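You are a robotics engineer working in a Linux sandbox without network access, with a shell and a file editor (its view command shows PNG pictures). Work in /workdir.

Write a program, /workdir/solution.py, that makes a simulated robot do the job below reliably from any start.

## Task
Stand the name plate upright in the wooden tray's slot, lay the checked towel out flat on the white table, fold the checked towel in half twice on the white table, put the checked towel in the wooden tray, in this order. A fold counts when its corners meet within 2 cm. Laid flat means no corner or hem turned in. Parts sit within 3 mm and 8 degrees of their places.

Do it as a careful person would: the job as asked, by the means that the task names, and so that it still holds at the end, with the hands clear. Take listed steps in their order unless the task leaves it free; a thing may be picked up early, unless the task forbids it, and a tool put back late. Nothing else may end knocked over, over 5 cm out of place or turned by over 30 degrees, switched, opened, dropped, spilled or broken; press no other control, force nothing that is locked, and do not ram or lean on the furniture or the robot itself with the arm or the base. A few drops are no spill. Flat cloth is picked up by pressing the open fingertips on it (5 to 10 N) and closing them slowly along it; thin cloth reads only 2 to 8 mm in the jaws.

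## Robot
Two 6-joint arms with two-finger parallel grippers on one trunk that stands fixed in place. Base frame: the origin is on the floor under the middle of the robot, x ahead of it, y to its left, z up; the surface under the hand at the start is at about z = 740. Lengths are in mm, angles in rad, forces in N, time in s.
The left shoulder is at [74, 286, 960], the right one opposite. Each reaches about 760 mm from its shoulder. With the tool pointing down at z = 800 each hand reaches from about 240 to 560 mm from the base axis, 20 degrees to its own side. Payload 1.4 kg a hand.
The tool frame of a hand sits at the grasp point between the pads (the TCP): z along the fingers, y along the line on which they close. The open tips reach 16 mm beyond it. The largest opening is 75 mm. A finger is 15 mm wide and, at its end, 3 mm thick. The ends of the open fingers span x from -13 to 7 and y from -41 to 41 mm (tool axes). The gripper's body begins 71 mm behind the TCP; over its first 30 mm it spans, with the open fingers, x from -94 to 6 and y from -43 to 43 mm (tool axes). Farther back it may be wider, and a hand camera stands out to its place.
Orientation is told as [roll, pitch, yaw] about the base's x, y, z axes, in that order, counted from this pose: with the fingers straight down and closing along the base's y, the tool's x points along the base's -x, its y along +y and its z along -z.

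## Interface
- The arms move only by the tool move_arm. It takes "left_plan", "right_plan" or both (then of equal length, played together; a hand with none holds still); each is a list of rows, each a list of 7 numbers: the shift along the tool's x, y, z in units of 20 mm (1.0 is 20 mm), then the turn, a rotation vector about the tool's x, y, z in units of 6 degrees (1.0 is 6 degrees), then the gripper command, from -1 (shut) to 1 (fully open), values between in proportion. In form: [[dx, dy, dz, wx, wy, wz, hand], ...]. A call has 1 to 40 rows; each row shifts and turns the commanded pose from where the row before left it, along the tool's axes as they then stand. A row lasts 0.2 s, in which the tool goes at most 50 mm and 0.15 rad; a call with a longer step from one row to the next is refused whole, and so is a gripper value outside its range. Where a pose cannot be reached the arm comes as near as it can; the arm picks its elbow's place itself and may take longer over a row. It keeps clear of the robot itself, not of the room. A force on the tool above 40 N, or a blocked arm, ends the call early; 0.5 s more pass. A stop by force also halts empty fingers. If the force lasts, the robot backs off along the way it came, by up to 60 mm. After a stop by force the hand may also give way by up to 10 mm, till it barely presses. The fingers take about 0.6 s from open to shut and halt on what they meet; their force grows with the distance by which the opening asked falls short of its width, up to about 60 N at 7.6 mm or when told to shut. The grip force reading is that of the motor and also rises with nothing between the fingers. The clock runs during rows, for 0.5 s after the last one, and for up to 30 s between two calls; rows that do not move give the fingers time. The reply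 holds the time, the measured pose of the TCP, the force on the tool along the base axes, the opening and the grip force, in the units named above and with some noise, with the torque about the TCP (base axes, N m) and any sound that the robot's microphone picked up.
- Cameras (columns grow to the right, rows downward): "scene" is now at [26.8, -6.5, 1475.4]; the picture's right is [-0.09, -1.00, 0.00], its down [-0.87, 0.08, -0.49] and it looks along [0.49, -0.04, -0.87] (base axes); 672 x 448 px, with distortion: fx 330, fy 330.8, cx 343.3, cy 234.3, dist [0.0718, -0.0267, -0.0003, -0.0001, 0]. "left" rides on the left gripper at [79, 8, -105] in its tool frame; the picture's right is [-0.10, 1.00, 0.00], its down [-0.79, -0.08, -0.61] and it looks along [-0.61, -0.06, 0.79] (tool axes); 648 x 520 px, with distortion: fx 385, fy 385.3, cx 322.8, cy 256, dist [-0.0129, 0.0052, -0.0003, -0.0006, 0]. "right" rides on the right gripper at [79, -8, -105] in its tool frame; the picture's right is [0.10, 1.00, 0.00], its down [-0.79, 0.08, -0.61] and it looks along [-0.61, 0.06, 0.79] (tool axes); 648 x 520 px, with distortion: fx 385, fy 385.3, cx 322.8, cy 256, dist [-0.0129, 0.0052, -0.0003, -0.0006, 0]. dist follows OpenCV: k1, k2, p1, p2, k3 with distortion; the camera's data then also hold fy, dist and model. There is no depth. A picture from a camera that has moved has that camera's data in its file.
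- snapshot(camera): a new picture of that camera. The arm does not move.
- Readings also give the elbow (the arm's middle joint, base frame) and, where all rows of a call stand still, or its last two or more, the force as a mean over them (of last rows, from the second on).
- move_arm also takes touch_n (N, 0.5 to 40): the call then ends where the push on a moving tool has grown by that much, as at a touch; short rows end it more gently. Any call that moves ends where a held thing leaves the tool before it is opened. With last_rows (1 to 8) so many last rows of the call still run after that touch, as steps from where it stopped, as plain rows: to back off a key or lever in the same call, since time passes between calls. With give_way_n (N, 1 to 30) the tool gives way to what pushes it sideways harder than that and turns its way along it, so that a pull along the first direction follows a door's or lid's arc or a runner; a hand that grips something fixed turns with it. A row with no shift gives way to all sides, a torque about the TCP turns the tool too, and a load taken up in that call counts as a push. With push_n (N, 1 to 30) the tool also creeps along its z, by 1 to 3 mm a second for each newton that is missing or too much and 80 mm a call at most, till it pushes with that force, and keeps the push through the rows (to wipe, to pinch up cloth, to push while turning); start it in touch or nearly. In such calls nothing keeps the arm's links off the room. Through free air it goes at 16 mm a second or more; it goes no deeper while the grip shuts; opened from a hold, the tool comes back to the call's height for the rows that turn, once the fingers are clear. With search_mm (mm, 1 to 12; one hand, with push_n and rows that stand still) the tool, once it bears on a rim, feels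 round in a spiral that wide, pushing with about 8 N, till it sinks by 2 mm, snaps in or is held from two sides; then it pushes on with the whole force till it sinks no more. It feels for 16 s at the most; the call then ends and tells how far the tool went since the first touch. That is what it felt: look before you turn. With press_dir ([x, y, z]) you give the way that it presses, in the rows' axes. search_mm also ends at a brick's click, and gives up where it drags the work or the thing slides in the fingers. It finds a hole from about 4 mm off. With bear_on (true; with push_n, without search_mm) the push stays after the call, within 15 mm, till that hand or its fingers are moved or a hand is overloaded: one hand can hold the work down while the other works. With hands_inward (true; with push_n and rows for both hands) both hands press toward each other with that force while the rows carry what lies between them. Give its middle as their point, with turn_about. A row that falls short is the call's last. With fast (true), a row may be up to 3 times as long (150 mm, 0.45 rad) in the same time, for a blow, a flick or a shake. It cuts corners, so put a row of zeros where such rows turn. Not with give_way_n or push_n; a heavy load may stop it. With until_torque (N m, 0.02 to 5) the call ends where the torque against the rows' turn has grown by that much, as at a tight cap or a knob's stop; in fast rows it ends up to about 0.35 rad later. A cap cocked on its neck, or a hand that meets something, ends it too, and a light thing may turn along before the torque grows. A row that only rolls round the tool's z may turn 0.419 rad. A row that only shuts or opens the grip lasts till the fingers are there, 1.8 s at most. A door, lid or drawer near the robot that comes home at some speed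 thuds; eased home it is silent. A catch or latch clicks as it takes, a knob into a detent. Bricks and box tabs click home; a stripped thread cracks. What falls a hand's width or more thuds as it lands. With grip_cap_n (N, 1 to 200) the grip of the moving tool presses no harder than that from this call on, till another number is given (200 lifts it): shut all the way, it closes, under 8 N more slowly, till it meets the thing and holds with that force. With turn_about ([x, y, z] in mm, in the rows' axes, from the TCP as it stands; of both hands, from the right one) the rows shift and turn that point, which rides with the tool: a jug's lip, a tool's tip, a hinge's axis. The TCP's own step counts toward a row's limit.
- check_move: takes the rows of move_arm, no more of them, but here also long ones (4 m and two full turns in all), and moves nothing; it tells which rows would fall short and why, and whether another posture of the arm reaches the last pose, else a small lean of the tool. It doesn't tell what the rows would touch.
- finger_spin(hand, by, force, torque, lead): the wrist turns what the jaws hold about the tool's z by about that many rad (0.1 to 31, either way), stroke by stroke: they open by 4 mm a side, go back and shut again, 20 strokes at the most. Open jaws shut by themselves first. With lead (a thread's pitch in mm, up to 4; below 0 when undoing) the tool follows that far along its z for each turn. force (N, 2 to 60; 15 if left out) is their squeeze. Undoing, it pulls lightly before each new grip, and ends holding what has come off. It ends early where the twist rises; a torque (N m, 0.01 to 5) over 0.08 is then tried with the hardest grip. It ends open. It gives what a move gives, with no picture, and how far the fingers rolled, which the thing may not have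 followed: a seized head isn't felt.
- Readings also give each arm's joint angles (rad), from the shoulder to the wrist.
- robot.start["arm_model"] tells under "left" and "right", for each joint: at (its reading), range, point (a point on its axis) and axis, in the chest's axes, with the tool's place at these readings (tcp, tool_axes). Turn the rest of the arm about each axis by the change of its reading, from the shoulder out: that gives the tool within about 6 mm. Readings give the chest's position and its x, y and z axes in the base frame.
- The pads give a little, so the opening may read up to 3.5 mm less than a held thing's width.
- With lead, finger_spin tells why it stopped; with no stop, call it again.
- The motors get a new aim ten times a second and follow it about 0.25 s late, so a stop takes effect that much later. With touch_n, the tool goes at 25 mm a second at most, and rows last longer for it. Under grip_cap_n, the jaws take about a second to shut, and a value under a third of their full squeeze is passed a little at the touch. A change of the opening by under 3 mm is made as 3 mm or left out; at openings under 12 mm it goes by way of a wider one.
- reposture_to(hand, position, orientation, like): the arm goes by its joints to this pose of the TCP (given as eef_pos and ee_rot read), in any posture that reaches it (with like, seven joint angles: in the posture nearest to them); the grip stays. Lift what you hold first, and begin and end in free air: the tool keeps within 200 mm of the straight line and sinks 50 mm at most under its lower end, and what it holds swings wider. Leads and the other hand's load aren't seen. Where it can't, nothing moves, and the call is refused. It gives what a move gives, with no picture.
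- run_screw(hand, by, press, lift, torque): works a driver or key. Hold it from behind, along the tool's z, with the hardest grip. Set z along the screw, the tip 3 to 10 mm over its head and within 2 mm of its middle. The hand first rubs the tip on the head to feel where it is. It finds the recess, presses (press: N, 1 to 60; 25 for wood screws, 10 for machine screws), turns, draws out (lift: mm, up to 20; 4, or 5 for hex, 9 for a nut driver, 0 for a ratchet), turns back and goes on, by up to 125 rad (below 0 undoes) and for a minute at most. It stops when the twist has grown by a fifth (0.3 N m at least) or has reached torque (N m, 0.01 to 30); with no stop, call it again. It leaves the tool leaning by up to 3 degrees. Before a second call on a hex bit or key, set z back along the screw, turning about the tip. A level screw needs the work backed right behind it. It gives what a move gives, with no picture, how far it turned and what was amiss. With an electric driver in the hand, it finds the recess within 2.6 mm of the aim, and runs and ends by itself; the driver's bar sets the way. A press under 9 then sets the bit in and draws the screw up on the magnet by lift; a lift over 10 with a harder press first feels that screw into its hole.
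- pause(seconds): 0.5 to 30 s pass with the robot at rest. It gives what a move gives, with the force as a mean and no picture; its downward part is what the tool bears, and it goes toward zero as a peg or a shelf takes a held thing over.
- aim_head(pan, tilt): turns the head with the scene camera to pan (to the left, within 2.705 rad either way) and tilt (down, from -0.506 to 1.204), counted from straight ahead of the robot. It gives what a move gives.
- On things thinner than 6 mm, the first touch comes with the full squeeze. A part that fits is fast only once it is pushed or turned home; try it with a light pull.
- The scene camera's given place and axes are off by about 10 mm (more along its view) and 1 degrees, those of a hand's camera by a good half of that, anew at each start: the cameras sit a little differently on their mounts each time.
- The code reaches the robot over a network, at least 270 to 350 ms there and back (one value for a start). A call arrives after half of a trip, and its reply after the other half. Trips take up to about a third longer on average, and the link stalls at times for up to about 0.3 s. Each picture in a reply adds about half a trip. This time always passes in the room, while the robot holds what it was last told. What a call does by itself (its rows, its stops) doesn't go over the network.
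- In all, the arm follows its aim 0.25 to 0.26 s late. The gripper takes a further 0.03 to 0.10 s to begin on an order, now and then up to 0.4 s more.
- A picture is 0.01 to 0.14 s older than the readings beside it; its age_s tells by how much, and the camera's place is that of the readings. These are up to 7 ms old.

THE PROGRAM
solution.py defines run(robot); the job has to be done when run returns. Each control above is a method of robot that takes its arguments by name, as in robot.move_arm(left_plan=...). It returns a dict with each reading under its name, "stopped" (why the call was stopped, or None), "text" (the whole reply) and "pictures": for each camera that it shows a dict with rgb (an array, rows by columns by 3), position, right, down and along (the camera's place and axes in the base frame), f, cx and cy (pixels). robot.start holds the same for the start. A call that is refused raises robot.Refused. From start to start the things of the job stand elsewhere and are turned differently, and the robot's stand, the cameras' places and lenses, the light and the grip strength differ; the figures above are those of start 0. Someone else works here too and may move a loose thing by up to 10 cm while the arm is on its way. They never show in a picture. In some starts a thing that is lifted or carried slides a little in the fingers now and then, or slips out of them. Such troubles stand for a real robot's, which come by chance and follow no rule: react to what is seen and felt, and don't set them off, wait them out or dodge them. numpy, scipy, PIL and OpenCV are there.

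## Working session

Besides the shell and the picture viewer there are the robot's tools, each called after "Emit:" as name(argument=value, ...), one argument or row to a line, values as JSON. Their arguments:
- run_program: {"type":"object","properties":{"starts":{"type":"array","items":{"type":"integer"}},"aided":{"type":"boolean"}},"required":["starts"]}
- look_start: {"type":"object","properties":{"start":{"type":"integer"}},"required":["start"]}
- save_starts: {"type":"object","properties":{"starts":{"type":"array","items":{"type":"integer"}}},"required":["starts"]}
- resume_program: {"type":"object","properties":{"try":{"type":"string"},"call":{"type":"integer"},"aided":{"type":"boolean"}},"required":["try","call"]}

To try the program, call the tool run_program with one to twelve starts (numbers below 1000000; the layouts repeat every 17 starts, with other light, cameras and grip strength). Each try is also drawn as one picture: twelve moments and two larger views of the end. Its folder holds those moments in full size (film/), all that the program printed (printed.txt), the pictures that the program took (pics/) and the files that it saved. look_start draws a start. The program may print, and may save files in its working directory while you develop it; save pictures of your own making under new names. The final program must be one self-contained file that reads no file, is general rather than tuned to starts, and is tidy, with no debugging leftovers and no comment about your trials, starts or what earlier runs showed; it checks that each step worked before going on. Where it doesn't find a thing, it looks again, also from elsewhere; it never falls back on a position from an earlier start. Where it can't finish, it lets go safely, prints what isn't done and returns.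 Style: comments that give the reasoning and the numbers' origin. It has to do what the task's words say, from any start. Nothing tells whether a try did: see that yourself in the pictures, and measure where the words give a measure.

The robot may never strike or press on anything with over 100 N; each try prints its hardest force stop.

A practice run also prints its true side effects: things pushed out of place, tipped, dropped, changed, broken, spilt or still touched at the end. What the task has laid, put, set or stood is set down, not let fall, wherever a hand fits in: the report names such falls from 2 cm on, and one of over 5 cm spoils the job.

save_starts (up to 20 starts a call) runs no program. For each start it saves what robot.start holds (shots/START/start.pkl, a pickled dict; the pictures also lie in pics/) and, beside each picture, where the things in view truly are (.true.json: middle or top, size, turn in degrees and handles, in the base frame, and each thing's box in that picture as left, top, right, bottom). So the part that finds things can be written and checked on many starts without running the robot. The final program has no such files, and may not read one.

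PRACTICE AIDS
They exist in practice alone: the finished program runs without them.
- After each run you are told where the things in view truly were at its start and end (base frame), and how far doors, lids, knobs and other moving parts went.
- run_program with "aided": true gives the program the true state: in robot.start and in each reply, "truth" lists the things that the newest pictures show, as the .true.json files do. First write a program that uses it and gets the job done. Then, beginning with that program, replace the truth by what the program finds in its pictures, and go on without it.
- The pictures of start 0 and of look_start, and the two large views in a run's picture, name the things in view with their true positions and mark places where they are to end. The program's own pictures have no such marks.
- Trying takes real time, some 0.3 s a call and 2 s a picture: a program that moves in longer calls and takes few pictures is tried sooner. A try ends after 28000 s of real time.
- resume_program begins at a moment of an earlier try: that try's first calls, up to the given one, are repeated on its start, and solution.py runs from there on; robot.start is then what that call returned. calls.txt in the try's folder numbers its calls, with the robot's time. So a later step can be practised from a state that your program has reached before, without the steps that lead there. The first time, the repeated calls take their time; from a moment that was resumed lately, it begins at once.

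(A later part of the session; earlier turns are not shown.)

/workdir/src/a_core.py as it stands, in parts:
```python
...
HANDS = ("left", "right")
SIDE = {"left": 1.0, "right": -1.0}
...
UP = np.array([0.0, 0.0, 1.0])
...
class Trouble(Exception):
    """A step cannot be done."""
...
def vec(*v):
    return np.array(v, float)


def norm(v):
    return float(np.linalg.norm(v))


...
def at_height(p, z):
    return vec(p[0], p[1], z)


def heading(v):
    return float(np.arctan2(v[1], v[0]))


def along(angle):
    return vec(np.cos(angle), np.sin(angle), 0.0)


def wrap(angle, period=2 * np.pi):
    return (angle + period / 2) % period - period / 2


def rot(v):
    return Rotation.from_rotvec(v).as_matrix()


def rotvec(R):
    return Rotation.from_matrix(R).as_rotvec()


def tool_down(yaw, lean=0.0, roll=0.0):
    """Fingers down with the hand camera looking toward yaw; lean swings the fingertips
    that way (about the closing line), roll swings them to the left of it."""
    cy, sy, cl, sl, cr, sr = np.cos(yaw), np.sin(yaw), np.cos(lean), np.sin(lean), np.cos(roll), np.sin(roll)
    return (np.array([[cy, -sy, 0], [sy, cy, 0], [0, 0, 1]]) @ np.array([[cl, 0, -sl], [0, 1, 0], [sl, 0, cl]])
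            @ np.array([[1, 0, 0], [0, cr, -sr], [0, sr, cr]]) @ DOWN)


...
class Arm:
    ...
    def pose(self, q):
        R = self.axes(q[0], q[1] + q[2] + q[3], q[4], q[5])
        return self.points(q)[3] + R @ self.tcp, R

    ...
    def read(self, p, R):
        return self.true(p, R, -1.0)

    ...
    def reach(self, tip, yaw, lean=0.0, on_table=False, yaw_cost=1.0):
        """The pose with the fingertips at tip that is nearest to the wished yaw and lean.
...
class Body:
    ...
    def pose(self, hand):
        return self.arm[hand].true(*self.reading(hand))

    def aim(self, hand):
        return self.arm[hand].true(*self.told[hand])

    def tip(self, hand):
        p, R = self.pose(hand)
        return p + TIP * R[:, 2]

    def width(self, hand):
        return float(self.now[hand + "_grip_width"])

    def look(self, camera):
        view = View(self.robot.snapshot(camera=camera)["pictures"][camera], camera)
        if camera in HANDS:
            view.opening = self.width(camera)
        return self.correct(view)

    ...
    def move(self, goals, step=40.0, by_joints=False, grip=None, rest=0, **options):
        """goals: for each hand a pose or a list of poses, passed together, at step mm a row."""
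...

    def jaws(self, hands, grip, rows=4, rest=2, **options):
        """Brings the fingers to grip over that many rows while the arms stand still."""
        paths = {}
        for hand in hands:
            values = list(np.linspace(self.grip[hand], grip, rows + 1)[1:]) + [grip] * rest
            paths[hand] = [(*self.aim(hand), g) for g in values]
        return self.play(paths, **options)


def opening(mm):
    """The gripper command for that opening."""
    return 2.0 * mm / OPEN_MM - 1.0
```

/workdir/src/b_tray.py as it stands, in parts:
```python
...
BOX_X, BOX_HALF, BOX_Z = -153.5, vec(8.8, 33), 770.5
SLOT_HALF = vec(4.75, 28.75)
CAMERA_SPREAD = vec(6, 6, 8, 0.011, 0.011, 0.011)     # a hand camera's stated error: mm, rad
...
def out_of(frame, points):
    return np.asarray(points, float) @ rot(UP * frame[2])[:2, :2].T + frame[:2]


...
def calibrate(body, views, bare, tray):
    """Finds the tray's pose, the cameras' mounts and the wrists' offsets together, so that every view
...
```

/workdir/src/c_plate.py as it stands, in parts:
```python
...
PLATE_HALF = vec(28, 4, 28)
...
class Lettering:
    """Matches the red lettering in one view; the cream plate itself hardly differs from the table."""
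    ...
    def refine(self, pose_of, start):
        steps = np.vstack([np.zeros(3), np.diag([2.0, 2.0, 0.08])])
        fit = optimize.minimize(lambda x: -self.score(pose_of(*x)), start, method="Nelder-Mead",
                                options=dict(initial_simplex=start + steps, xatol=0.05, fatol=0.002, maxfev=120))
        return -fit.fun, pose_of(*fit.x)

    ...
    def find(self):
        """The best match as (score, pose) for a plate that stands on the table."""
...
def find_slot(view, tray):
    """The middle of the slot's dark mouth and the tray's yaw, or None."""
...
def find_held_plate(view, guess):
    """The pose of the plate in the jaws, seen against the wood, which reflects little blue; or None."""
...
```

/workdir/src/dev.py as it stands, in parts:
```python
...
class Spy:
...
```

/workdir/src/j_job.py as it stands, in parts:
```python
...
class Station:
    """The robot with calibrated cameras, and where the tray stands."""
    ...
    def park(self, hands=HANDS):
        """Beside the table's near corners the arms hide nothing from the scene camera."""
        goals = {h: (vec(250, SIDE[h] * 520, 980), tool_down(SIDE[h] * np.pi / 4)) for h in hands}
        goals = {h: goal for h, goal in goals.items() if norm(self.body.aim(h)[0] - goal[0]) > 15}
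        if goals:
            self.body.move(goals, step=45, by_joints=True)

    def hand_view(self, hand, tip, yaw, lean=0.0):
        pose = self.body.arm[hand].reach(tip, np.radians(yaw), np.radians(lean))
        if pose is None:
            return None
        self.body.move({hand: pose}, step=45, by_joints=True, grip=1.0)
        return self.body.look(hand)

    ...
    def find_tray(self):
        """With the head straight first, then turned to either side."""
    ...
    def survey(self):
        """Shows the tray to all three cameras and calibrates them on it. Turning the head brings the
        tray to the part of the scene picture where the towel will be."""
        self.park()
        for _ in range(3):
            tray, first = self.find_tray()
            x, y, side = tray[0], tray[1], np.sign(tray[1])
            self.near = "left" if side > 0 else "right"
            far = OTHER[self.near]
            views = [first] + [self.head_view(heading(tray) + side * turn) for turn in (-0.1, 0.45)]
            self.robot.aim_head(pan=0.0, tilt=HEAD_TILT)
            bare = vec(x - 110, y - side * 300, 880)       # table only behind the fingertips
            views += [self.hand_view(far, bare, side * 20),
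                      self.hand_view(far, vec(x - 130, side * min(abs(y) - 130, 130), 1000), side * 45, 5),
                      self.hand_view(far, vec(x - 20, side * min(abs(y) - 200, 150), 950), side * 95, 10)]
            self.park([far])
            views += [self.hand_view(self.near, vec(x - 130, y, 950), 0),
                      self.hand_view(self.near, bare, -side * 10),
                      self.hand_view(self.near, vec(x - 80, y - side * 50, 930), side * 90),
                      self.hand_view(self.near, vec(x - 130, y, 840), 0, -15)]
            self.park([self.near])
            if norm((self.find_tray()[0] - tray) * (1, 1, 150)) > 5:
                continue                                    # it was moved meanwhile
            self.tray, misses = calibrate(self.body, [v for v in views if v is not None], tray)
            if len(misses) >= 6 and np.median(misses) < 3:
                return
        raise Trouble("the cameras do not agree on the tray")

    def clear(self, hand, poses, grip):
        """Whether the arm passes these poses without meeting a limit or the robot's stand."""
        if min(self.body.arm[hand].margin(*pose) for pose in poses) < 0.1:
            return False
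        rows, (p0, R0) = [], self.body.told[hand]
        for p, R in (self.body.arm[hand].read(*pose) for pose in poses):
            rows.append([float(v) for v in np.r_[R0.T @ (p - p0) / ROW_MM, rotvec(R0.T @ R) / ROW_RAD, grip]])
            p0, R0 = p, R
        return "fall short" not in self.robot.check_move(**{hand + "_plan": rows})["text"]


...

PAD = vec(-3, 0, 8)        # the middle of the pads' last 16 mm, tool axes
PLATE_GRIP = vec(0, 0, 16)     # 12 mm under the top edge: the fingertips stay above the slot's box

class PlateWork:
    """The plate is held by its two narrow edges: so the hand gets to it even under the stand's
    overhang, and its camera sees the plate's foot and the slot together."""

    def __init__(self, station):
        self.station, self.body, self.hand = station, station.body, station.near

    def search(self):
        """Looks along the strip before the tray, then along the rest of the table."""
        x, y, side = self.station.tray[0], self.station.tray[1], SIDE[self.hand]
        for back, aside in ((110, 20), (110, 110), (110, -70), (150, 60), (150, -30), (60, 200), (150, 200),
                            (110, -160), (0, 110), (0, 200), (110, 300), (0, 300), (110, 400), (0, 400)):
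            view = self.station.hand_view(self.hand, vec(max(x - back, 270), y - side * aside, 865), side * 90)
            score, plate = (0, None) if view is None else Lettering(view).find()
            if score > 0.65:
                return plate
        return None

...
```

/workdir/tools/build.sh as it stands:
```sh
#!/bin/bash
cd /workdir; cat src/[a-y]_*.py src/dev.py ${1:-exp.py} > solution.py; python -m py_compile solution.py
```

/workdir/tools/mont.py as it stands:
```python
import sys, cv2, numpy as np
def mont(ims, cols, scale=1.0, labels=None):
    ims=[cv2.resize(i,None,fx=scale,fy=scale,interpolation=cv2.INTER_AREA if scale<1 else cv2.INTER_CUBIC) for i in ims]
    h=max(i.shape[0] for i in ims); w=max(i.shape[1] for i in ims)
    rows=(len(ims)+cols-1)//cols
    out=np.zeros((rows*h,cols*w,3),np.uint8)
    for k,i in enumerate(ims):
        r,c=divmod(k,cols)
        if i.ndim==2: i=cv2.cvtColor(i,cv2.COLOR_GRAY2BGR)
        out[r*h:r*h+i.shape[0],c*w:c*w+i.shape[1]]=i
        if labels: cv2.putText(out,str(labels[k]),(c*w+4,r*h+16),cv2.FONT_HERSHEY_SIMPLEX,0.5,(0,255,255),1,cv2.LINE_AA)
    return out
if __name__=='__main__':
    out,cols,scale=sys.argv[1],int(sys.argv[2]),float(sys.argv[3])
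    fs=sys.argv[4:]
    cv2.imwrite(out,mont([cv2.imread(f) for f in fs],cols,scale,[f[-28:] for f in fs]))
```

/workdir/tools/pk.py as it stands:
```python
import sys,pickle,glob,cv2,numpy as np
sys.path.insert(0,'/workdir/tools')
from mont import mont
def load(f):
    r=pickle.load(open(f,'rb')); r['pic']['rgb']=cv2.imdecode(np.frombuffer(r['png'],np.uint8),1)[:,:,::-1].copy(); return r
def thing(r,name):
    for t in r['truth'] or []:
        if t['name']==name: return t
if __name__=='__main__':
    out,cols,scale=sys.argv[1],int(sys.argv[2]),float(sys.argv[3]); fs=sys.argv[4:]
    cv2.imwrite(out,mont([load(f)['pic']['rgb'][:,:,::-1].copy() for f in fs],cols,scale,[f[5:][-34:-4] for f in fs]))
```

```bash
cd /workdir && python - <<'E'
p='src/j_job.py'; s=open(p).read()
old=s[s.index("            bare = vec(x - 110"):s.index("            if len(misses) >= 6")]
new='''            bare = {far: self.hand_view(far, vec(x - 110, y - side * 340, 880), 0)}     # table only behind the tips
            views += [self.hand_view(far, vec(x - 130, side * min(abs(y) - 130, 130), 1000), side * 45, 5),
                      self.hand_view(far, vec(x - 20, side * min(abs(y) - 200, 150), 950), side * 95, 10)]
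            self.park([far])
            bare[self.near] = self.hand_view(self.near, vec(x - 110, y - side * 300, 880), -side * 10)
            views += [self.hand_view(self.near, vec(x - 80, y - side * 50, 930), side * 90),
                      self.hand_view(self.near, vec(x - 130, y, 840), 0, -15),
                      self.hand_view(self.near, vec(x - 130, y, 950), 0)]
            self.park([self.near])
            if norm((self.find_tray()[0] - tray) * (1, 1, 150)) > 5:
                continue                                    # it was moved meanwhile
            self.tray, misses = calibrate(self.body, [v for v in views if v is not None], bare, tray)
'''
s=s.replace(old,new)
s=s.replace('''        return "fall short" not in self.robot.check_move(**{hand + "_plan": rows})["text"]''','''        text = self.robot.check_move(**{hand + "_plan": rows})["text"]
        if "fall short" in text: print(text[:300])
        return "fall short" not in text''')
s=s[:s.index("    def search(self):")]+'''    def run(self):
        for _ in range(4):
            held = self.pick_up()
            if held is not None and self.insert(held):
                return
        raise Trouble("the name plate does not stand in its slot")

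    def search(self):
        """Looks along the strip before the tray, then along the rest of the table."""
        x, y, side = self.station.tray[0], self.station.tray[1], SIDE[self.hand]
        for back, aside in ((110, 110), (110, 20), (110, -70), (150, 60), (150, -30), (60, 200), (150, 200),
                            (110, -160), (0, 110), (0, 200), (110, 300), (0, 300), (110, 400), (0, 400)):
            view = self.station.hand_view(self.hand, vec(max(x - back, 270), y - side * aside, 865), side * 90)
            score, plate = (0, None) if view is None else Lettering(view).find()
            if score > SURE:
                return plate
        raise Trouble("the name plate is not to be seen")

    def grasp_pose(self, plate, lean):
        yaw = wrap(heading(plate[1][:, 1]) - self.station.tray[2], np.pi) + self.station.tray[2]
        R = tool_down(yaw, lean)
        return plate[0] + plate[1] @ PLATE_GRIP - R @ PAD, R

    def choose_lean(self, plate):
        """Leaning the hand away from the robot keeps its camera clear of the stand."""
        for lean in np.radians([-15, -21, -27, -33, -8, 0, 10]):
            p, R = self.grasp_pose(plate, lean)
            if self.station.clear(self.hand, [(p + shift, R) for shift in ((40, 0, 60), (-4, 0, 40), (-4, 0, 0))], 1.0):
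                return lean
        raise Trouble("the name plate is out of reach")

    def shift(self, by, **options):
        p, R = self.body.aim(self.hand)
        self.body.move({self.hand: (p + by, R)}, **options)

    def pick_up(self):
        """Returns the plate's pose in tool axes, or None if it isn't in the hand."""
        body, hand = self.body, self.hand
        plate = self.search()
        body.move({hand: body.arm[hand].reach(body.tip(hand) + 10 * UP, 0.0, -0.2)}, by_joints=True)
        for _ in range(3):                          # looks again from close above till the plate stays put
            lean = self.choose_lean(plate)
            p, R = self.grasp_pose(plate, lean)
            way = [(p + vec(40, 0, 60), R)] if norm(body.aim(hand)[0] - p) > 80 else []
            body.move({hand: way + [(p + 36 * UP, R)]}, step=30, by_joints=True, rest=1)
            score, seen = Lettering(body.look(hand)).find()
            print("hover %.2f" % score, np.degrees(lean), seen and seen[0] - plate[0])
            moved, plate = score < SURE or norm(seen[0] - plate[0]) > 10, seen
            if score < SURE or not moved:
                break
        if moved:
            self.shift(vec(40, 0, 25))
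            return None
        body.descend(hand, self.grasp_pose(plate, lean), (28, 20, 0))
        body.jaws([hand], opening(2 * PLATE_HALF[0] - 10), rows=8)
        body.jaws([hand], -1.0, rows=1, rest=1)
        p, R = body.pose(hand)
        held = R.T @ (plate[0] - p) * (1, 0, 1), R.T @ plate[1]
        if not self.holding():
            body.jaws([hand], 1.0)
        self.shift(42 * UP, step=12)
        if not self.holding():
            self.shift(vec(40, 0, 20))
            return None
        return held

    def holding(self):
        return abs(self.body.width(self.hand) - 2 * PLATE_HALF[0] + 1.5) < 4

    def carry_pose(self, held, foot, yaw):
        """The hand's pose that holds the plate upright across yaw, with its foot's middle at foot."""
        across = heading((self.body.pose(self.hand)[1] @ held[1])[:, 1])
        R = rot(UP * (across + wrap(yaw - across, np.pi) - np.pi / 2)) @ held[1].T
        return foot + PLATE_HALF[2] * UP - R @ held[0], R

    def sight(self, held):
        """Holds the plate just behind the slot, where one picture shows both: the camera's errors then
        cancel. Returns the plate's pose in the hand and the slot's, or None for the slot."""
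        body, hand, tray = self.body, self.hand, self.station.tray
        mouth = np.r_[out_of(tray, (BOX_X, 0)), BOX_Z]
        for behind in (36, 44):
            body.move({hand: self.carry_pose(held, mouth + behind * along(tray[2]) + 14 * UP, tray[2])}, step=20, rest=1)
            view = body.look(hand)
            p, R = view.tool
            plate, slot = find_held_plate(view, (p + R @ held[0], R @ held[1])), find_slot(view, tray)
            print("slot", slot and (slot[0] - mouth, np.degrees(slot[1] - tray[2]).round(1)), "plate", plate and (R.T @ (plate[0] - p) - held[0], np.degrees(rotvec(held[1].T @ R.T @ plate[1]))))
            if plate is not None:
                held = R.T @ (plate[0] - p), R.T @ plate[1]
                if slot is not None:
                    break
        return held, slot

    def enter(self, held, slot):
        """Lowers the plate into the slot; True if it went down to the slot's floor."""
        body, hand = self.body, self.hand
        goal = self.carry_pose(held, *slot)
        body.move({hand: (goal[0] + 17 * UP, goal[1])}, step=12)
        body.descend(hand, goal, (12, 8, 4))
        print("off", body.pose(hand)[0] - goal[0])

        def depth():
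            return goal[0][2] - body.pose(hand)[0][2]

        # The soft arm turns 8 mm of overtravel into about 4 N: light enough to slide the foot about on the rim.
        self.shift(-12 * UP, step=3, rest=1)
        p, R = body.aim(hand)
        print("depth %.1f" % depth())
        for aside in (0, 2, -2):
            if depth() < 4:
                sweep = [(p + rot(UP * slot[1]) @ vec(ahead, aside, 0), R) for ahead in (-4, 4, 0)]
                body.move({hand: sweep}, step=1.2, rest=1)
                print("sweep %.1f" % depth())
        if depth() >= 4:
            self.shift(-(SLOT_DEPTH - 2) * UP, step=4, rest=1)
        print("in %.1f" % depth())
        return depth() > SLOT_DEPTH - 7

    def insert(self, held):
        body, hand = self.body, self.hand
        for _ in range(5):
            held, slot = self.sight(held)
            if not self.holding():
                return False
            if slot is None:                          # the tray has been moved
                self.shift(80 * UP)
                self.station.park([hand])
                self.station.tray = self.station.find_tray()[0]
                body.move({hand: self.carry_pose(held, at_height(self.station.tray, 880) - (110, 0, 0),
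                                                 self.station.tray[2])}, by_joints=True)
            elif self.enter(held, slot):
                self.shift((body.pose(hand)[0] - body.aim(hand)[0]) * (1, 1, 0.7))     # stops pressing
                body.jaws([hand], 1.0)
                self.shift(50 * UP, step=15)
                return self.seated(slot)
            else:
                self.shift(at_height((0, 0), BOX_Z + 14 + PLATE_HALF[2] - (body.aim(hand)[0] + body.aim(hand)[1] @ held[0])[2]), step=8)
        raise Trouble("the name plate does not go into the slot")

    def seated(self, slot):
        """The lettering must show where it is when the plate stands on the slot's floor."""
        def pose_of(x, y, yaw):
            return vec(x, y, slot[0][2] - SLOT_DEPTH + PLATE_HALF[2]), rot(UP * yaw)

        lettering = Lettering(self.body.look(self.hand))
        score, plate = lettering.refine(pose_of, np.r_[slot[0][:2], slot[1] - np.pi / 2])
        print("seated %.2f" % score, plate[0] - slot[0])
        return score > SURE and norm((plate[0] - slot[0])[:2]) < 6
'''
s=s.replace("PAD = vec(-3, 0, 8)","SURE = 0.55                # the lettering scores 0.7 to 0.9, other things under 0.4\nPAD = vec(-3, 0, 8)")
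open(p,'w').write(s)
p='src/b_tray.py'; s=open(p).read()
s=s.replace("SLOT_HALF = vec(4.75, 28.75)","SLOT_HALF, SLOT_DEPTH = vec(4.75, 28.75), 24.5")
open(p,'w').write(s)
p='src/a_core.py'; s=open(p).read()
s=s.replace('''    def jaws(self, hands''','''    def descend(self, hand, goal, heights):
        """Comes down on goal by way of these heights above it. Friction leaves the hand a few mm off its
        aim, by a lag that stays the same while no joint turns back; each step makes up for the lag read."""
        self.move({hand: (goal[0] + heights[0] * UP, goal[1])}, step=6, rest=1)
        for height in heights[1:]:
            (p, R), (aim, axes) = self.pose(hand), self.aim(hand)
            self.move({hand: (aim + goal[0] + height * UP - p, goal[1] @ R.T @ axes)}, step=6, rest=1)

    def jaws(self, hands''')
open(p,'w').write(s)
E
cat > exp.py <<'E'

def run(robot):
    r=Spy(robot,False); s=Station(r); s.survey()
    _pickle.dump((s.tray,s.body.mount,{h:s.body.arm[h].error for h in HANDS}),open('cal.pkl','wb'))
    print('tray',s.tray[:2],np.degrees(s.tray[2]).round(2))
    try: PlateWork(s).run()
    except Trouble as e: print('TROUBLE',e)
    s.park(); s.body.look('scene')
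E
tools/build.sh
```

```text
(no output)
```

Emit:
run_program(
  starts=[11,9,4,20,39,58,77,96],
)

```text
start 11: the program ran to its end; ended at 62 s after 38 calls; force stops 0; side effects: none; picture: runs/026_start11/film.png
truly, at the start (base frame, mm): name plate middle [181.0, -220.0, 768.0], turned -94.0 degrees; checked towel middle [397.0, 388.0, 759.0], its own corners [[358.0, 395.0, 741.0], [289.0, 314.0, 770.0], [395.0, 294.0, 741.0], [558.0, 437.0, 741.0]], 30% lying open; white table top [430.0, 95.0, 740.0], turned -90.0 degrees; linen tray top [420.0, -270.0, 746.0], turned -90.0 degrees; wooden tray middle [411.0, -270.0, 755.0], turned -90.0 degrees
truly, at the end (base frame, mm): name plate middle [181.0, -220.0, 768.0], turned -94.0 degrees; checked towel middle [397.0, 388.0, 759.0], its own corners [[358.0, 395.0, 741.0], [289.0, 314.0, 770.0], [395.0, 294.0, 741.0], [558.0, 437.0, 741.0]], 30% lying open; white table top [430.0, 95.0, 740.0], turned -90.0 degrees; linen tray top [420.0, -270.0, 746.0], turned -90.0 degrees; wooden tray middle [411.0, -270.0, 755.0], turned -90.0 degrees
tray [ 417.7 -275.5] -0.69
right hand would fall short: row 2, 3 (row 2: the arm would meet the robot's body; short by 8.0 mm and 0.0 rad; no clear posture reaches the last pose from here; it does with the tool turned by [0.192, 0.175, -0.052] rad about the base axes)
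right hand would fall short: row 2, 3 (row 2: the arm would meet the robot's body; short by 8.0 mm and 0.0 rad; another posture of the arm reaches the last pose)
right hand would fall short: row 2, 3 (row 2: the arm would meet the robot's body; short by 8.0 mm and 0.0 rad; another posture of the arm reaches the last pose)
right hand would fall short: row 2, 3 (row 2: the arm would meet the robot's body; short by 8.0 mm and 0.0 rad; another posture of the arm reaches the last pose)
right hand would fall short: row 2, 3 (row 2: the arm would meet the robot's body; short by 6.0 mm and 0.0 rad; no clear posture reaches the last pose from here; it does with the tool turned by [0.401, 0.332, -0.052] rad about the base axes)
right hand would fall short: row 2, 3 (row 2: the arm would meet the robot's body; short by 6.0 mm and 0.0 rad; no clear posture reaches the last pose from here; it does with the tool turned by [0.401, 0.332, 0.0] rad about the base axes)
right hand would fall short: row 2, 3 (row 2: the arm would meet the robot's body; short by 13.0 mm and 0.0 rad; no clear posture reaches the last pose from here)
TROUBLE the name plate is out of reach

start 9: the program ran to its end; ended at 115 s after 63 calls; force stops 0; side effects: none; picture: runs/026_start9/film.png
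truly, at the start (base frame, mm): name plate middle [276.0, -302.0, 768.0], turned -74.0 degrees; checked towel middle [497.0, 288.0, 759.0], its own corners [[458.0, 295.0, 741.0], [389.0, 214.0, 770.0], [495.0, 194.0, 741.0], [658.0, 337.0, 741.0]], 30% lying open; white table top [530.0, -5.0, 740.0], turned -90.0 degrees; linen tray top [520.0, -370.0, 746.0], turned -90.0 degrees; wooden tray middle [511.0, -370.0, 755.0], turned -90.0 degrees
truly, at the end (base frame, mm): name plate middle [366.0, -369.0, 774.0], turned -90.0 degrees; checked towel middle [497.0, 288.0, 759.0], its own corners [[458.0, 295.0, 741.0], [389.0, 214.0, 770.0], [495.0, 194.0, 741.0], [658.0, 337.0, 741.0]], 30% lying open; white table top [530.0, -5.0, 740.0], turned -90.0 degrees; linen tray top [520.0, -370.0, 746.0], turned -90.0 degrees; wooden tray middle [511.0, -370.0, 755.0], turned -90.0 degrees
tray [ 516.3 -376.9] -0.88
hover 0.90 -14.999999999999998 [1.7 3.7 0. ]
slot (array([ 0.5,  0.4, -0. ]), np.float64(0.2)) plate (array([-0.9,  0. ,  0.5]), array([-0.6, -0.1, -0.1]))
off [-2.   0.4  1.4]
depth 0.7
sweep 1.1
sweep 1.1
sweep 1.0
in 1.0
slot (array([1. , 1.8, 0. ]), np.float64(0.5)) plate (array([-0.1, -0.1,  0.1]), array([0. , 0.1, 0. ]))
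off [ 0.2 -0.4  5.9]
depth 5.4
in 24.7
seated 0.90 [1.2 1.3 3.5]

start 4: the program ran to its end; ended at 102 s after 56 calls; force stops 0; side effects: none; picture: runs/026_start4/film.png
truly, at the start (base frame, mm): name plate middle [249.0, -356.0, 768.0], turned -122.0 degrees; checked towel middle [447.0, 388.0, 759.0], its own corners [[408.0, 395.0, 741.0], [339.0, 314.0, 770.0], [445.0, 294.0, 741.0], [608.0, 437.0, 741.0]], 30% lying open; white table top [480.0, 95.0, 740.0], turned -90.0 degrees; linen tray top [470.0, -270.0, 746.0], turned -90.0 degrees; wooden tray middle [461.0, -270.0, 755.0], turned -90.0 degrees
truly, at the end (base frame, mm): name plate middle [317.0, -271.0, 774.0], turned -90.0 degrees; checked towel middle [447.0, 388.0, 759.0], its own corners [[408.0, 395.0, 741.0], [339.0, 314.0, 770.0], [445.0, 294.0, 741.0], [608.0, 437.0, 741.0]], 30% lying open; white table top [480.0, 95.0, 740.0], turned -90.0 degrees; linen tray top [470.0, -270.0, 746.0], turned -90.0 degrees; wooden tray middle [461.0, -270.0, 755.0], turned -90.0 degrees
tray [ 458.9 -276.2] -1.21
hover 0.90 -14.999999999999998 [2.4 3.2 0. ]
slot (array([-0.2,  1.5, -1.2]), np.float64(0.3)) plate (array([0.1, 0. , 0.8]), array([-1.1, -0.4, -0.2]))
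off [-1.5 -0.1  4.2]
depth 6.3
in 24.9
seated 0.87 [2.4 0.5 3.5]

start 20: the program ran to its end; ended at 87 s after 52 calls; force stops 0; side effects: none; picture: runs/026_start20/film.png
truly, at the start (base frame, mm): name plate middle [210.0, -361.0, 768.0], turned -75.0 degrees; checked towel middle [397.0, 238.0, 759.0], its own corners [[358.0, 245.0, 741.0], [289.0, 164.0, 770.0], [395.0, 144.0, 741.0], [558.0, 287.0, 741.0]], 30% lying open; white table top [430.0, -55.0, 740.0], turned -90.0 degrees; linen tray top [420.0, -420.0, 746.0], turned -90.0 degrees; wooden tray middle [411.0, -420.0, 755.0], turned -90.0 degrees
truly, at the end (base frame, mm): name plate middle [266.0, -420.0, 774.0], turned -91.0 degrees; checked towel middle [397.0, 238.0, 759.0], its own corners [[358.0, 245.0, 741.0], [289.0, 164.0, 770.0], [395.0, 144.0, 741.0], [558.0, 287.0, 741.0]], 30% lying open; white table top [430.0, -55.0, 740.0], turned -90.0 degrees; linen tray top [420.0, -420.0, 746.0], turned -90.0 degrees; wooden tray middle [411.0, -420.0, 755.0], turned -90.0 degrees
tray [ 416.9 -420.3] -0.52
hover 0.92 -14.999999999999998 [-0.1  4.2  0. ]
slot (array([-0.3, -0.8, -1.1]), np.float64(-0.0)) plate (array([-0.7, -0.1, -0.4]), array([-0.5, -0.2, -0.4]))
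off [ 0.4 -0.7  4.5]
depth 7.5
in 23.2
seated 0.88 [1.9 0.6 3.5]

start 39: the program ran to its end; ended at 91 s after 52 calls; force stops 0; side effects: none; picture: runs/026_start39/film.png
truly, at the start (base frame, mm): name plate middle [238.0, -357.0, 768.0], turned -58.0 degrees; checked towel middle [447.0, 238.0, 759.0], its own corners [[408.0, 245.0, 741.0], [339.0, 164.0, 770.0], [445.0, 144.0, 741.0], [608.0, 287.0, 741.0]], 30% lying open; white table top [480.0, -55.0, 740.0], turned -90.0 degrees; linen tray top [470.0, -420.0, 746.0], turned -90.0 degrees; wooden tray middle [461.0, -420.0, 755.0], turned -90.0 degrees
truly, at the end (base frame, mm): name plate middle [316.0, -421.0, 774.0], turned -90.0 degrees; checked towel middle [447.0, 238.0, 759.0], its own corners [[408.0, 245.0, 741.0], [339.0, 164.0, 770.0], [445.0, 144.0, 741.0], [608.0, 287.0, 741.0]], 30% lying open; white table top [480.0, -55.0, 740.0], turned -90.0 degrees; linen tray top [470.0, -420.0, 746.0], turned -90.0 degrees; wooden tray middle [461.0, -420.0, 755.0], turned -90.0 degrees
tray [ 473.7 -418.6] 0.06
hover 0.89 -14.999999999999998 [-2.1  3.9  0. ]
slot (array([ 0. , -1.5,  1.2]), np.float64(-0.3)) plate (array([-2.8,  0.3,  0.9]), array([-0.7,  0.5, -0.3]))
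off [-0.4 -0.8  4.8]
depth 7.0
in 26.0
seated 0.89 [0.6 0.4 3.5]

start 58: the program ran to its end; ended at 90 s after 52 calls; force stops 0; side effects: none; picture: runs/026_start58/film.png
truly, at the start (base frame, mm): name plate middle [358.0, -180.0, 768.0], turned -115.0 degrees; checked towel middle [547.0, 388.0, 759.0], its own corners [[508.0, 395.0, 741.0], [439.0, 314.0, 770.0], [545.0, 294.0, 741.0], [708.0, 437.0, 741.0]], 30% lying open; white table top [580.0, 95.0, 740.0], turned -90.0 degrees; wooden tray middle [561.0, -270.0, 755.0], turned -90.0 degrees
truly, at the end (base frame, mm): name plate middle [417.0, -271.0, 774.0], turned -90.0 degrees; checked towel middle [547.0, 388.0, 759.0], its own corners [[508.0, 395.0, 741.0], [439.0, 314.0, 770.0], [545.0, 294.0, 741.0], [708.0, 437.0, 741.0]], 30% lying open; white table top [580.0, 95.0, 740.0], turned -90.0 degrees; linen tray top [570.0, -270.0, 746.0], turned -90.0 degrees
tray [ 569.1 -267.1] -0.18
hover 0.90 -14.999999999999998 [1.7 5.9 0. ]
slot (array([0.1, 0.1, 0.2]), np.float64(0.3)) plate (array([ 1. , -0.1, -0.7]), array([-1.3, -0.8, -0.2]))
off [ 0.9 -0.6  4.5]
depth 6.4
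in 23.3
seated 0.89 [2.6 1.6 3.5]

start 77: the program ran to its end; ended at 99 s after 54 calls; force stops 0; side effects: none; picture: runs/026_start77/film.png
truly, at the start (base frame, mm): name plate middle [276.0, -302.0, 768.0], turned -74.0 degrees; checked towel middle [497.0, 288.0, 759.0], its own corners [[458.0, 295.0, 741.0], [389.0, 214.0, 770.0], [495.0, 194.0, 741.0], [658.0, 337.0, 741.0]], 30% lying open; white table top [530.0, -5.0, 740.0], turned -90.0 degrees; linen tray top [520.0, -370.0, 746.0], turned -90.0 degrees; wooden tray middle [511.0, -370.0, 755.0], turned -90.0 degrees
truly, at the end (base frame, mm): name plate middle [366.0, -370.0, 774.0], turned -90.0 degrees; checked towel middle [497.0, 288.0, 759.0], its own corners [[458.0, 295.0, 741.0], [389.0, 214.0, 770.0], [495.0, 194.0, 741.0], [658.0, 337.0, 741.0]], 30% lying open; white table top [530.0, -5.0, 740.0], turned -90.0 degrees; linen tray top [520.0, -370.0, 746.0], turned -90.0 degrees; wooden tray middle [511.0, -370.0, 755.0], turned -90.0 degrees
tray [ 518.2 -372.3] -0.48
hover 0.88 -14.999999999999998 [1.3 5.  0. ]
slot (array([-0.6, -0.6,  1.5]), np.float64(0.2)) plate (array([-0.9,  0.4,  1. ]), array([-0.7, -0. , -0.5]))
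off [ 2.4 -0.3  3.8]
depth 2.9
sweep 3.0
sweep 10.6
in 26.9
seated 0.89 [1.4 1.1 3.5]

start 96: the program ran to its end; ended at 62 s after 38 calls; force stops 0; side effects: none; picture: runs/026_start96/film.png
truly, at the start (base frame, mm): name plate middle [181.0, -220.0, 768.0], turned -94.0 degrees; checked towel middle [397.0, 388.0, 759.0], its own corners [[358.0, 395.0, 741.0], [289.0, 314.0, 770.0], [395.0, 294.0, 741.0], [558.0, 437.0, 741.0]], 30% lying open; white table top [430.0, 95.0, 740.0], turned -90.0 degrees; linen tray top [420.0, -270.0, 746.0], turned -90.0 degrees; wooden tray middle [411.0, -270.0, 755.0], turned -90.0 degrees
truly, at the end (base frame, mm): name plate middle [181.0, -220.0, 768.0], turned -94.0 degrees; checked towel middle [397.0, 388.0, 759.0], its own corners [[358.0, 395.0, 741.0], [289.0, 314.0, 770.0], [395.0, 294.0, 741.0], [558.0, 437.0, 741.0]], 30% lying open; white table top [430.0, 95.0, 740.0], turned -90.0 degrees; linen tray top [420.0, -270.0, 746.0], turned -90.0 degrees; wooden tray middle [411.0, -270.0, 755.0], turned -90.0 degrees
tray [ 416.7 -273.9] -0.56
right hand would fall short: row 2, 3 (row 2: the arm would meet the robot's body; short by 8.0 mm and 0.0 rad; no clear posture reaches the last pose from here; it does with the tool turned by [0.384, 0.332, -0.087] rad about the base axes)
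right hand would fall short: row 2, 3 (row 2: the arm would meet the robot's body; short by 9.0 mm and 0.0 rad; no clear posture reaches the last pose from here; it does with the tool turned by [0.192, 0.175, -0.07] rad about the base axes)
right hand would fall short: row 2, 3 (row 2: the arm would meet the robot's body; short by 9.0 mm and 0.0 rad; another posture of the arm reaches the last pose)
right hand would fall short: row 2, 3 (row 2: the arm would meet the robot's body; short by 9.0 mm and 0.0 rad; another posture of the arm reaches the last pose)
right hand would fall short: row 2, 3 (row 2: the arm would meet the robot's body; short by 8.0 mm and 0.0 rad; no clear posture reaches the last pose from here; it does with the tool turned by [0.401, 0.332, -0.052] rad about the base axes)
right hand would fall short: row 2, 3 (row 2: the arm would meet the robot's body; short by 6.0 mm and 0.0 rad; no clear posture reaches the last pose from here)
right hand would fall short: row 2, 3 (row 2: the arm would meet the robot's body; short by 13.0 mm and 0.0 rad; no clear posture reaches the last pose from here)
TROUBLE the name plate is out of reach
```

```bash
cd /workdir && python - <<'E'
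p='src/j_job.py'; s=open(p).read()
s=s.replace('''            if self.station.clear(self.hand, [(p + shift, R) for shift in ((40, 0, 60), (-4, 0, 40), (-4, 0, 0))], 1.0):
''','''            way = [p + WAY_IN, p - 38 * R[:, 2] - SPARE, p - SPARE]
            if self.station.clear(self.hand, [(point, R) for point in way], 1.0):
''')
s=s.replace("[(p + vec(40, 0, 60), R)] if","[(p + WAY_IN, R)] if").replace("way + [(p + 36 * UP, R)]","way + [(p - 38 * R[:, 2], R)]")
s=s.replace("        body.descend(hand, self.grasp_pose(plate, lean), (28, 20, 0))\n","        p, R = self.grasp_pose(plate, lean)\n        body.approach(hand, (p, R), -R[:, 2], (30, 22, 0))\n")
s=s.replace("        self.shift(42 * UP, step=12)\n","        self.shift(-42 * R[:, 2], step=12)\n")
s=s.replace("body.descend(hand, goal, (12, 8, 4))","body.approach(hand, goal, UP, (12, 8, 4))")
s=s.replace("for aside in (0, 2, -2):","for aside in (0, 3.5, -3.5):").replace("for ahead in (-4, 4, 0)]","for ahead in (-5, 5, 0)]")
s=s.replace("\n\nclass PlateWork","WAY_IN = vec(50, 0, 55)        # the hand comes in from behind the plate, clear of the stand\nSPARE = vec(3, 0, 0)           # room for the last corrections\n\n\nclass PlateWork",1).replace("box\nWAY_IN","box\nWAY_IN")
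open(p,'w').write(s)
p='src/a_core.py'; s=open(p).read()
old=s[s.index("    def descend("):s.index("    def jaws(")]
new='''    def approach(self, hand, goal, back, distances):
        """Nears goal by way of these distances along back. Friction leaves the hand a few mm off its aim,
        by a lag that changes little while no joint turns back; each step makes up for most of the lag read."""
        self.move({hand: (goal[0] + distances[0] * back, goal[1])}, step=6, rest=1)
        for before, distance in zip(distances, distances[1:]):
            (p, R), (aim, axes) = self.pose(hand), self.aim(hand)
            lag = goal[0] + before * back - p
            self.move({hand: (aim + 0.75 * lag + (distance - before) * back, goal[1] @ R.T @ axes)}, step=6, rest=1)

'''
s=s.replace(old,new)
open(p,'w').write(s)
E
sed -n 75,90p src/j_job.py; tools/build.sh
```

```text
            rows.append([float(v) for v in np.r_[R0.T @ (p - p0) / ROW_MM, rotvec(R0.T @ R) / ROW_RAD, grip]])
            p0, R0 = p, R
        text = self.robot.check_move(**{hand + "_plan": rows})["text"]
        if "fall short" in text: print(text[:300])
        return "fall short" not in text


# ---------------------------------------------------------------- step 1: the name plate

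SURE = 0.55                # the lettering scores 0.7 to 0.9, other things under 0.4
PAD = vec(-3, 0, 8)        # the middle of the pads' last 16 mm, tool axes
PLATE_GRIP = vec(0, 0, 16)     # 12 mm under the top edge: the fingertips stay above the slot's box
WAY_IN = vec(50, 0, 55)        # the hand comes in from behind the plate, clear of the stand
SPARE = vec(3, 0, 0)           # room for the last corrections
```

Emit:
run_program(
  starts=[11,96,103,125],
  aided=true,
)

```text
start 11: the program ran to its end; ended at 105 s after 64 calls; force stops 0; side effects: none; picture: runs/027_start11/film.png
truly, at the start (base frame, mm): name plate middle [181.0, -220.0, 768.0], turned -94.0 degrees; checked towel middle [397.0, 388.0, 759.0], its own corners [[358.0, 395.0, 741.0], [289.0, 314.0, 770.0], [395.0, 294.0, 741.0], [558.0, 437.0, 741.0]], 30% lying open; white table top [430.0, 95.0, 740.0], turned -90.0 degrees; linen tray top [420.0, -270.0, 746.0], turned -90.0 degrees; wooden tray middle [411.0, -270.0, 755.0], turned -90.0 degrees
truly, at the end (base frame, mm): name plate middle [181.0, -220.0, 768.0], turned -94.0 degrees; checked towel middle [397.0, 388.0, 759.0], its own corners [[358.0, 395.0, 741.0], [289.0, 314.0, 770.0], [395.0, 294.0, 741.0], [558.0, 437.0, 741.0]], 30% lying open; white table top [430.0, 95.0, 740.0], turned -90.0 degrees; linen tray top [420.0, -270.0, 746.0], turned -90.0 degrees; wooden tray middle [411.0, -270.0, 755.0], turned -90.0 degrees
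tray [ 417.4 -275.8] -0.74
right hand would fall short: row 3 (row 3: the arm would meet the robot's body; short by 26.0 mm and 0.0 rad; no clear posture reaches the last pose from here; it does with the tool turned by [0.017, 0.262, 0.0] rad about the base axes)
right hand would fall short: row 3 (row 3: the arm would meet the robot's body; short by 21.0 mm and 0.0 rad; another posture of the arm reaches the last pose)
hover 0.33 -27.0 [-28.2  -7.5   0. ]
right hand would fall short: row 3 (row 3: the arm would meet the robot's body; short by 25.0 mm and 0.0 rad; no clear posture reaches the last pose from here; it does with the tool turned by [0.017, 0.262, 0.0] rad about the base axes)
right hand would fall short: row 3 (row 3: the arm would meet the robot's body; short by 16.0 mm and 0.0 rad; another posture of the arm reaches the last pose)
hover 0.27 -27.0 [-26.1 -31.7   0. ]
right hand would fall short: row 3 (row 3: the arm would meet the robot's body; short by 26.0 mm and 0.0 rad; no clear posture reaches the last pose from here; it does with the tool turned by [0.017, 0.262, 0.0] rad about the base axes)
right hand would fall short: row 3 (row 3: the arm would meet the robot's body; short by 21.0 mm and 0.0 rad; another posture of the arm reaches the last pose)
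hover 0.31 -27.0 [-23.9  11.7   0. ]
right hand would fall short: row 3 (row 3: the arm would meet the robot's body; short by 25.0 mm and 0.0 rad; no clear posture reaches the last pose from here; it does with the tool turned by [0.017, 0.262, 0.0] rad about the base axes)
right hand would fall short: row 3 (row 3: the arm would meet the robot's body; short by 21.0 mm and 0.0 rad; another posture of the arm reaches the last pose)
hover 0.30 -27.0 [-27.5 -79.3   0. ]
TROUBLE the name plate does not stand in its slot

start 96: the program ran to its end; ended at 105 s after 66 calls; force stops 0; side effects: none; picture: runs/027_start96/film.png
truly, at the start (base frame, mm): name plate middle [181.0, -220.0, 768.0], turned -94.0 degrees; checked towel middle [397.0, 388.0, 759.0], its own corners [[358.0, 395.0, 741.0], [289.0, 314.0, 770.0], [395.0, 294.0, 741.0], [558.0, 437.0, 741.0]], 30% lying open; white table top [430.0, 95.0, 740.0], turned -90.0 degrees; linen tray top [420.0, -270.0, 746.0], turned -90.0 degrees; wooden tray middle [411.0, -270.0, 755.0], turned -90.0 degrees
truly, at the end (base frame, mm): name plate middle [181.0, -220.0, 768.0], turned -94.0 degrees; checked towel middle [397.0, 388.0, 759.0], its own corners [[358.0, 395.0, 741.0], [289.0, 314.0, 770.0], [395.0, 294.0, 741.0], [558.0, 437.0, 741.0]], 30% lying open; white table top [430.0, 95.0, 740.0], turned -90.0 degrees; linen tray top [420.0, -270.0, 746.0], turned -90.0 degrees; wooden tray middle [411.0, -270.0, 755.0], turned -90.0 degrees
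tray [ 416.4 -274.4] -0.63
right hand would fall short: row 3 (row 3: the arm would meet the robot's body; short by 27.0 mm and 0.0 rad; no clear posture reaches the last pose from here; it does with the tool turned by [0.192, 0.175, -0.052] rad about the base axes)
right hand would fall short: row 3 (row 3: the arm would meet the robot's body; short by 22.0 mm and 0.0 rad; another posture of the arm reaches the last pose)
right hand would fall short: row 3 (row 3: the arm would meet the robot's body; short by 5.0 mm and 0.0 rad; another posture of the arm reaches the last pose)
hover 0.16 -33.0 [-0.1 -2.3  0. ]
right hand would fall short: row 3 (row 3: the arm would meet the robot's body; short by 27.0 mm and 0.0 rad; no clear posture reaches the last pose from here; it does with the tool turned by [0.192, 0.175, -0.052] rad about the base axes)
right hand would fall short: row 3 (row 3: the arm would meet the robot's body; short by 22.0 mm and 0.0 rad; another posture of the arm reaches the last pose)
right hand would fall short: row 3 (row 3: the arm would meet the robot's body; short by 4.0 mm and 0.0 rad; another posture of the arm reaches the last pose)
hover 0.22 -33.0 [0.4 5.5 0. ]
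right hand would fall short: row 3 (row 3: the arm would meet the robot's body; short by 25.0 mm and 0.0 rad; no clear posture reaches the last pose from here; it does with the tool turned by [0.017, 0.262, 0.0] rad about the base axes)
right hand would fall short: row 3 (row 3: the arm would meet the robot's body; short by 15.0 mm and 0.0 rad; another posture of the arm reaches the last pose)
hover 0.15 -27.0 [62.6 -6.3  0. ]
right hand would fall short: row 3 (row 3: the arm would meet the robot's body; short by 26.0 mm and 0.0 rad; no clear posture reaches the last pose from here; it does with the tool turned by [0.192, 0.175, -0.052] rad about the base axes)
right hand would fall short: row 3 (row 3: the arm would meet the robot's body; short by 21.0 mm and 0.0 rad; another posture of the arm reaches the last pose)
hover 0.13 -27.0 [63.8 -6.2  0. ]
TROUBLE the name plate does not stand in its slot

start 103: the program ran to its end; ended at 95 s after 52 calls; force stops 0; side effects: none; picture: runs/027_start103/film.png
truly, at the start (base frame, mm): name plate middle [319.0, -364.0, 768.0], turned -89.0 degrees; checked towel middle [547.0, 238.0, 759.0], its own corners [[508.0, 245.0, 741.0], [439.0, 164.0, 770.0], [545.0, 144.0, 741.0], [708.0, 287.0, 741.0]], 30% lying open; white table top [580.0, -55.0, 740.0], turned -90.0 degrees; linen tray top [570.0, -420.0, 746.0], turned -90.0 degrees; wooden tray middle [561.0, -420.0, 755.0], turned -90.0 degrees
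truly, at the end (base frame, mm): name plate middle [416.0, -421.0, 774.0], turned -90.0 degrees; checked towel middle [547.0, 238.0, 759.0], its own corners [[508.0, 245.0, 741.0], [439.0, 164.0, 770.0], [545.0, 144.0, 741.0], [708.0, 287.0, 741.0]], 30% lying open; white table top [580.0, -55.0, 740.0], turned -90.0 degrees; linen tray top [570.0, -420.0, 746.0], turned -90.0 degrees; wooden tray middle [561.0, -420.0, 755.0], turned -90.0 degrees
tray [ 559.9 -409. ] -0.04
hover 0.88 -14.999999999999998 [0.4 3.2 0. ]
slot (array([-0.3, -0.1,  0.6]), np.float64(0.1)) plate (array([-1.2, -0.1,  0.4]), array([-1. , -0.7, -0.2]))
off [ 1.  -0.3  5.7]
depth 6.4
in 25.2
seated 0.88 [1.1 0.7 3.5]

start 125: the program ran to its end; ended at 94 s after 55 calls; force stops 0; side effects: none; picture: runs/027_start125/film.png
truly, at the start (base frame, mm): name plate middle [207.0, -370.0, 768.0], turned -91.0 degrees; checked towel middle [447.0, 288.0, 759.0], its own corners [[408.0, 295.0, 741.0], [339.0, 214.0, 770.0], [445.0, 194.0, 741.0], [608.0, 337.0, 741.0]], 30% lying open; white table top [480.0, -5.0, 740.0], turned -90.0 degrees; linen tray top [470.0, -370.0, 746.0], turned -90.0 degrees; wooden tray middle [461.0, -370.0, 755.0], turned -90.0 degrees
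truly, at the end (base frame, mm): name plate middle [316.0, -369.0, 774.0], turned -90.0 degrees; checked towel middle [447.0, 288.0, 759.0], its own corners [[408.0, 295.0, 741.0], [339.0, 214.0, 770.0], [445.0, 194.0, 741.0], [608.0, 337.0, 741.0]], 30% lying open; white table top [480.0, -5.0, 740.0], turned -90.0 degrees; linen tray top [470.0, -370.0, 746.0], turned -90.0 degrees; wooden tray middle [461.0, -370.0, 755.0], turned -90.0 degrees
tray [ 470.5 -369.4] -0.04
hover 0.89 -14.999999999999998 [  1.2 -12.5   0. ]
hover 0.89 -14.999999999999998 [-0.   0.1  0. ]
slot (array([0.9, 0.5, 0. ]), np.float64(0.3)) plate (array([-1.3,  0. ,  0.7]), array([-0.8,  0.1, -0.1]))
off [-0.1 -0.1  4.9]
depth 6.8
in 25.5
seated 0.90 [1.1 0.6 3.5]
```

```bash
cd /workdir && ls runs/027_start11/*.pkl | tail -10; python tools/pk.py tmp/a.png 2 1.0 $(ls runs/027_start11/s*right.pkl | sed -n 5,6p) $(ls runs/027_start96/s*right.pkl | sed -n 5,6p)
```

```text
runs/027_start11/s026_scene.pkl
runs/027_start11/s028_right.pkl
runs/027_start11/s034_right.pkl
runs/027_start11/s037_right.pkl
runs/027_start11/s043_right.pkl
runs/027_start11/s046_right.pkl
runs/027_start11/s052_right.pkl
runs/027_start11/s055_right.pkl
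runs/027_start11/s061_right.pkl
runs/027_start11/s064_scene.pkl
```

View /workdir/tmp/a.png

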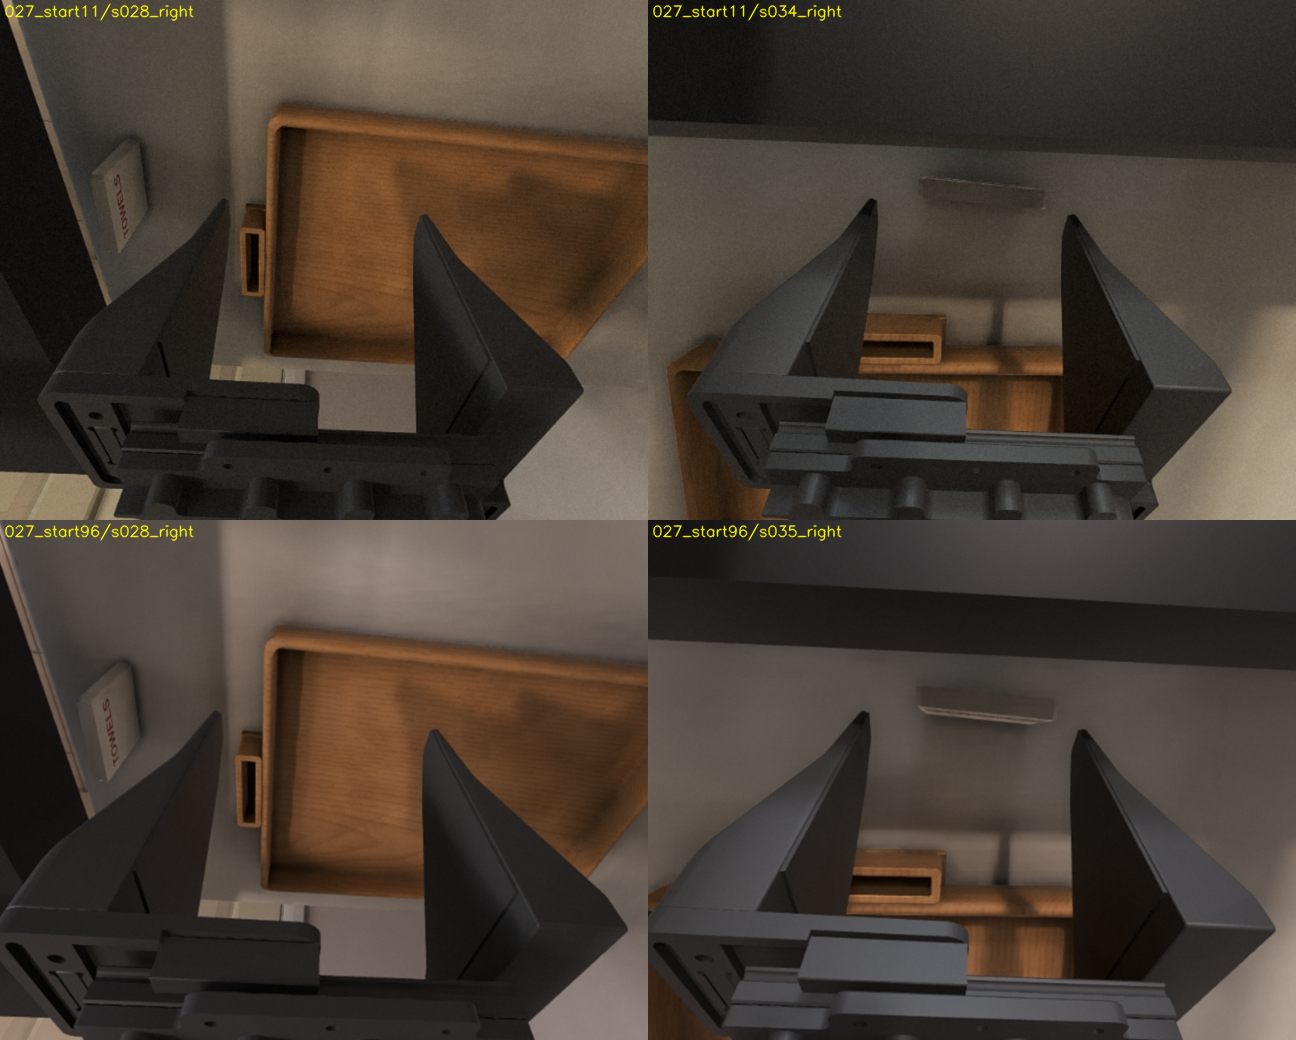

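```bash
cd /workdir && python - <<'E'
p='src/j_job.py'; s=open(p).read()
old=s[s.index("    def choose_lean("):s.index("    def shift(")]
new='''    def first_clear(self, plate, options):
        """The first of these (lean in degrees, mm back along the fingers, mm away from the robot) that the
        arm can take at the plate. Leaning the hand away from the robot keeps its camera clear of the stand."""
        for lean, back, away in options:
            p, R = self.grasp_pose(plate, np.radians(lean))
            goal = p - back * R[:, 2] + vec(away, 0, 0)
            if self.station.clear(self.hand, [(p + WAY_IN, R), (p - 38 * R[:, 2] + vec(away, 0, 0), R), (goal - SPARE, R)], 1.0):
                return goal, R
        raise Trouble("the name plate is out of reach")

'''
s=s.replace(old,new)
old=s[s.index("            lean = self.choose_lean(plate)"):s.index("            score, seen = Lettering")]
new='''            # Between 20 and 35 degrees of lean the camera would see the top edge only.
            p, R = self.first_clear(plate, ((-15, 38, 0), (-8, 38, 0), (0, 38, 0), (-39, 38, 35)))
            way = [(p + (40, 0, 20), R)] if norm(body.aim(hand)[0] - p) > 50 else []
            body.move({hand: way + [(p, R)]}, step=30, by_joints=True, rest=1)
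'''
s=s.replace(old,new)
s=s.replace('print("hover %.2f" % score, np.degrees(lean), seen','print("hover %.2f" % score, seen')
s=s.replace("        p, R = self.grasp_pose(plate, lean)\n        body.approach","        p, R = self.first_clear(plate, [(lean, 0, 0) for lean in (-15, -21, -27, -33, -39, -8, 0, 10)])\n        body.approach")
s=s.replace('''        text = self.robot.check_move(**{hand + "_plan": rows})["text"]
        if "fall short" in text: print(text[:300])
        return "fall short" not in text''','''        return "fall short" not in self.robot.check_move(**{hand + "_plan": rows})["text"]''')
open(p,'w').write(s)
E
tools/build.sh
```

```text
(no output)
```

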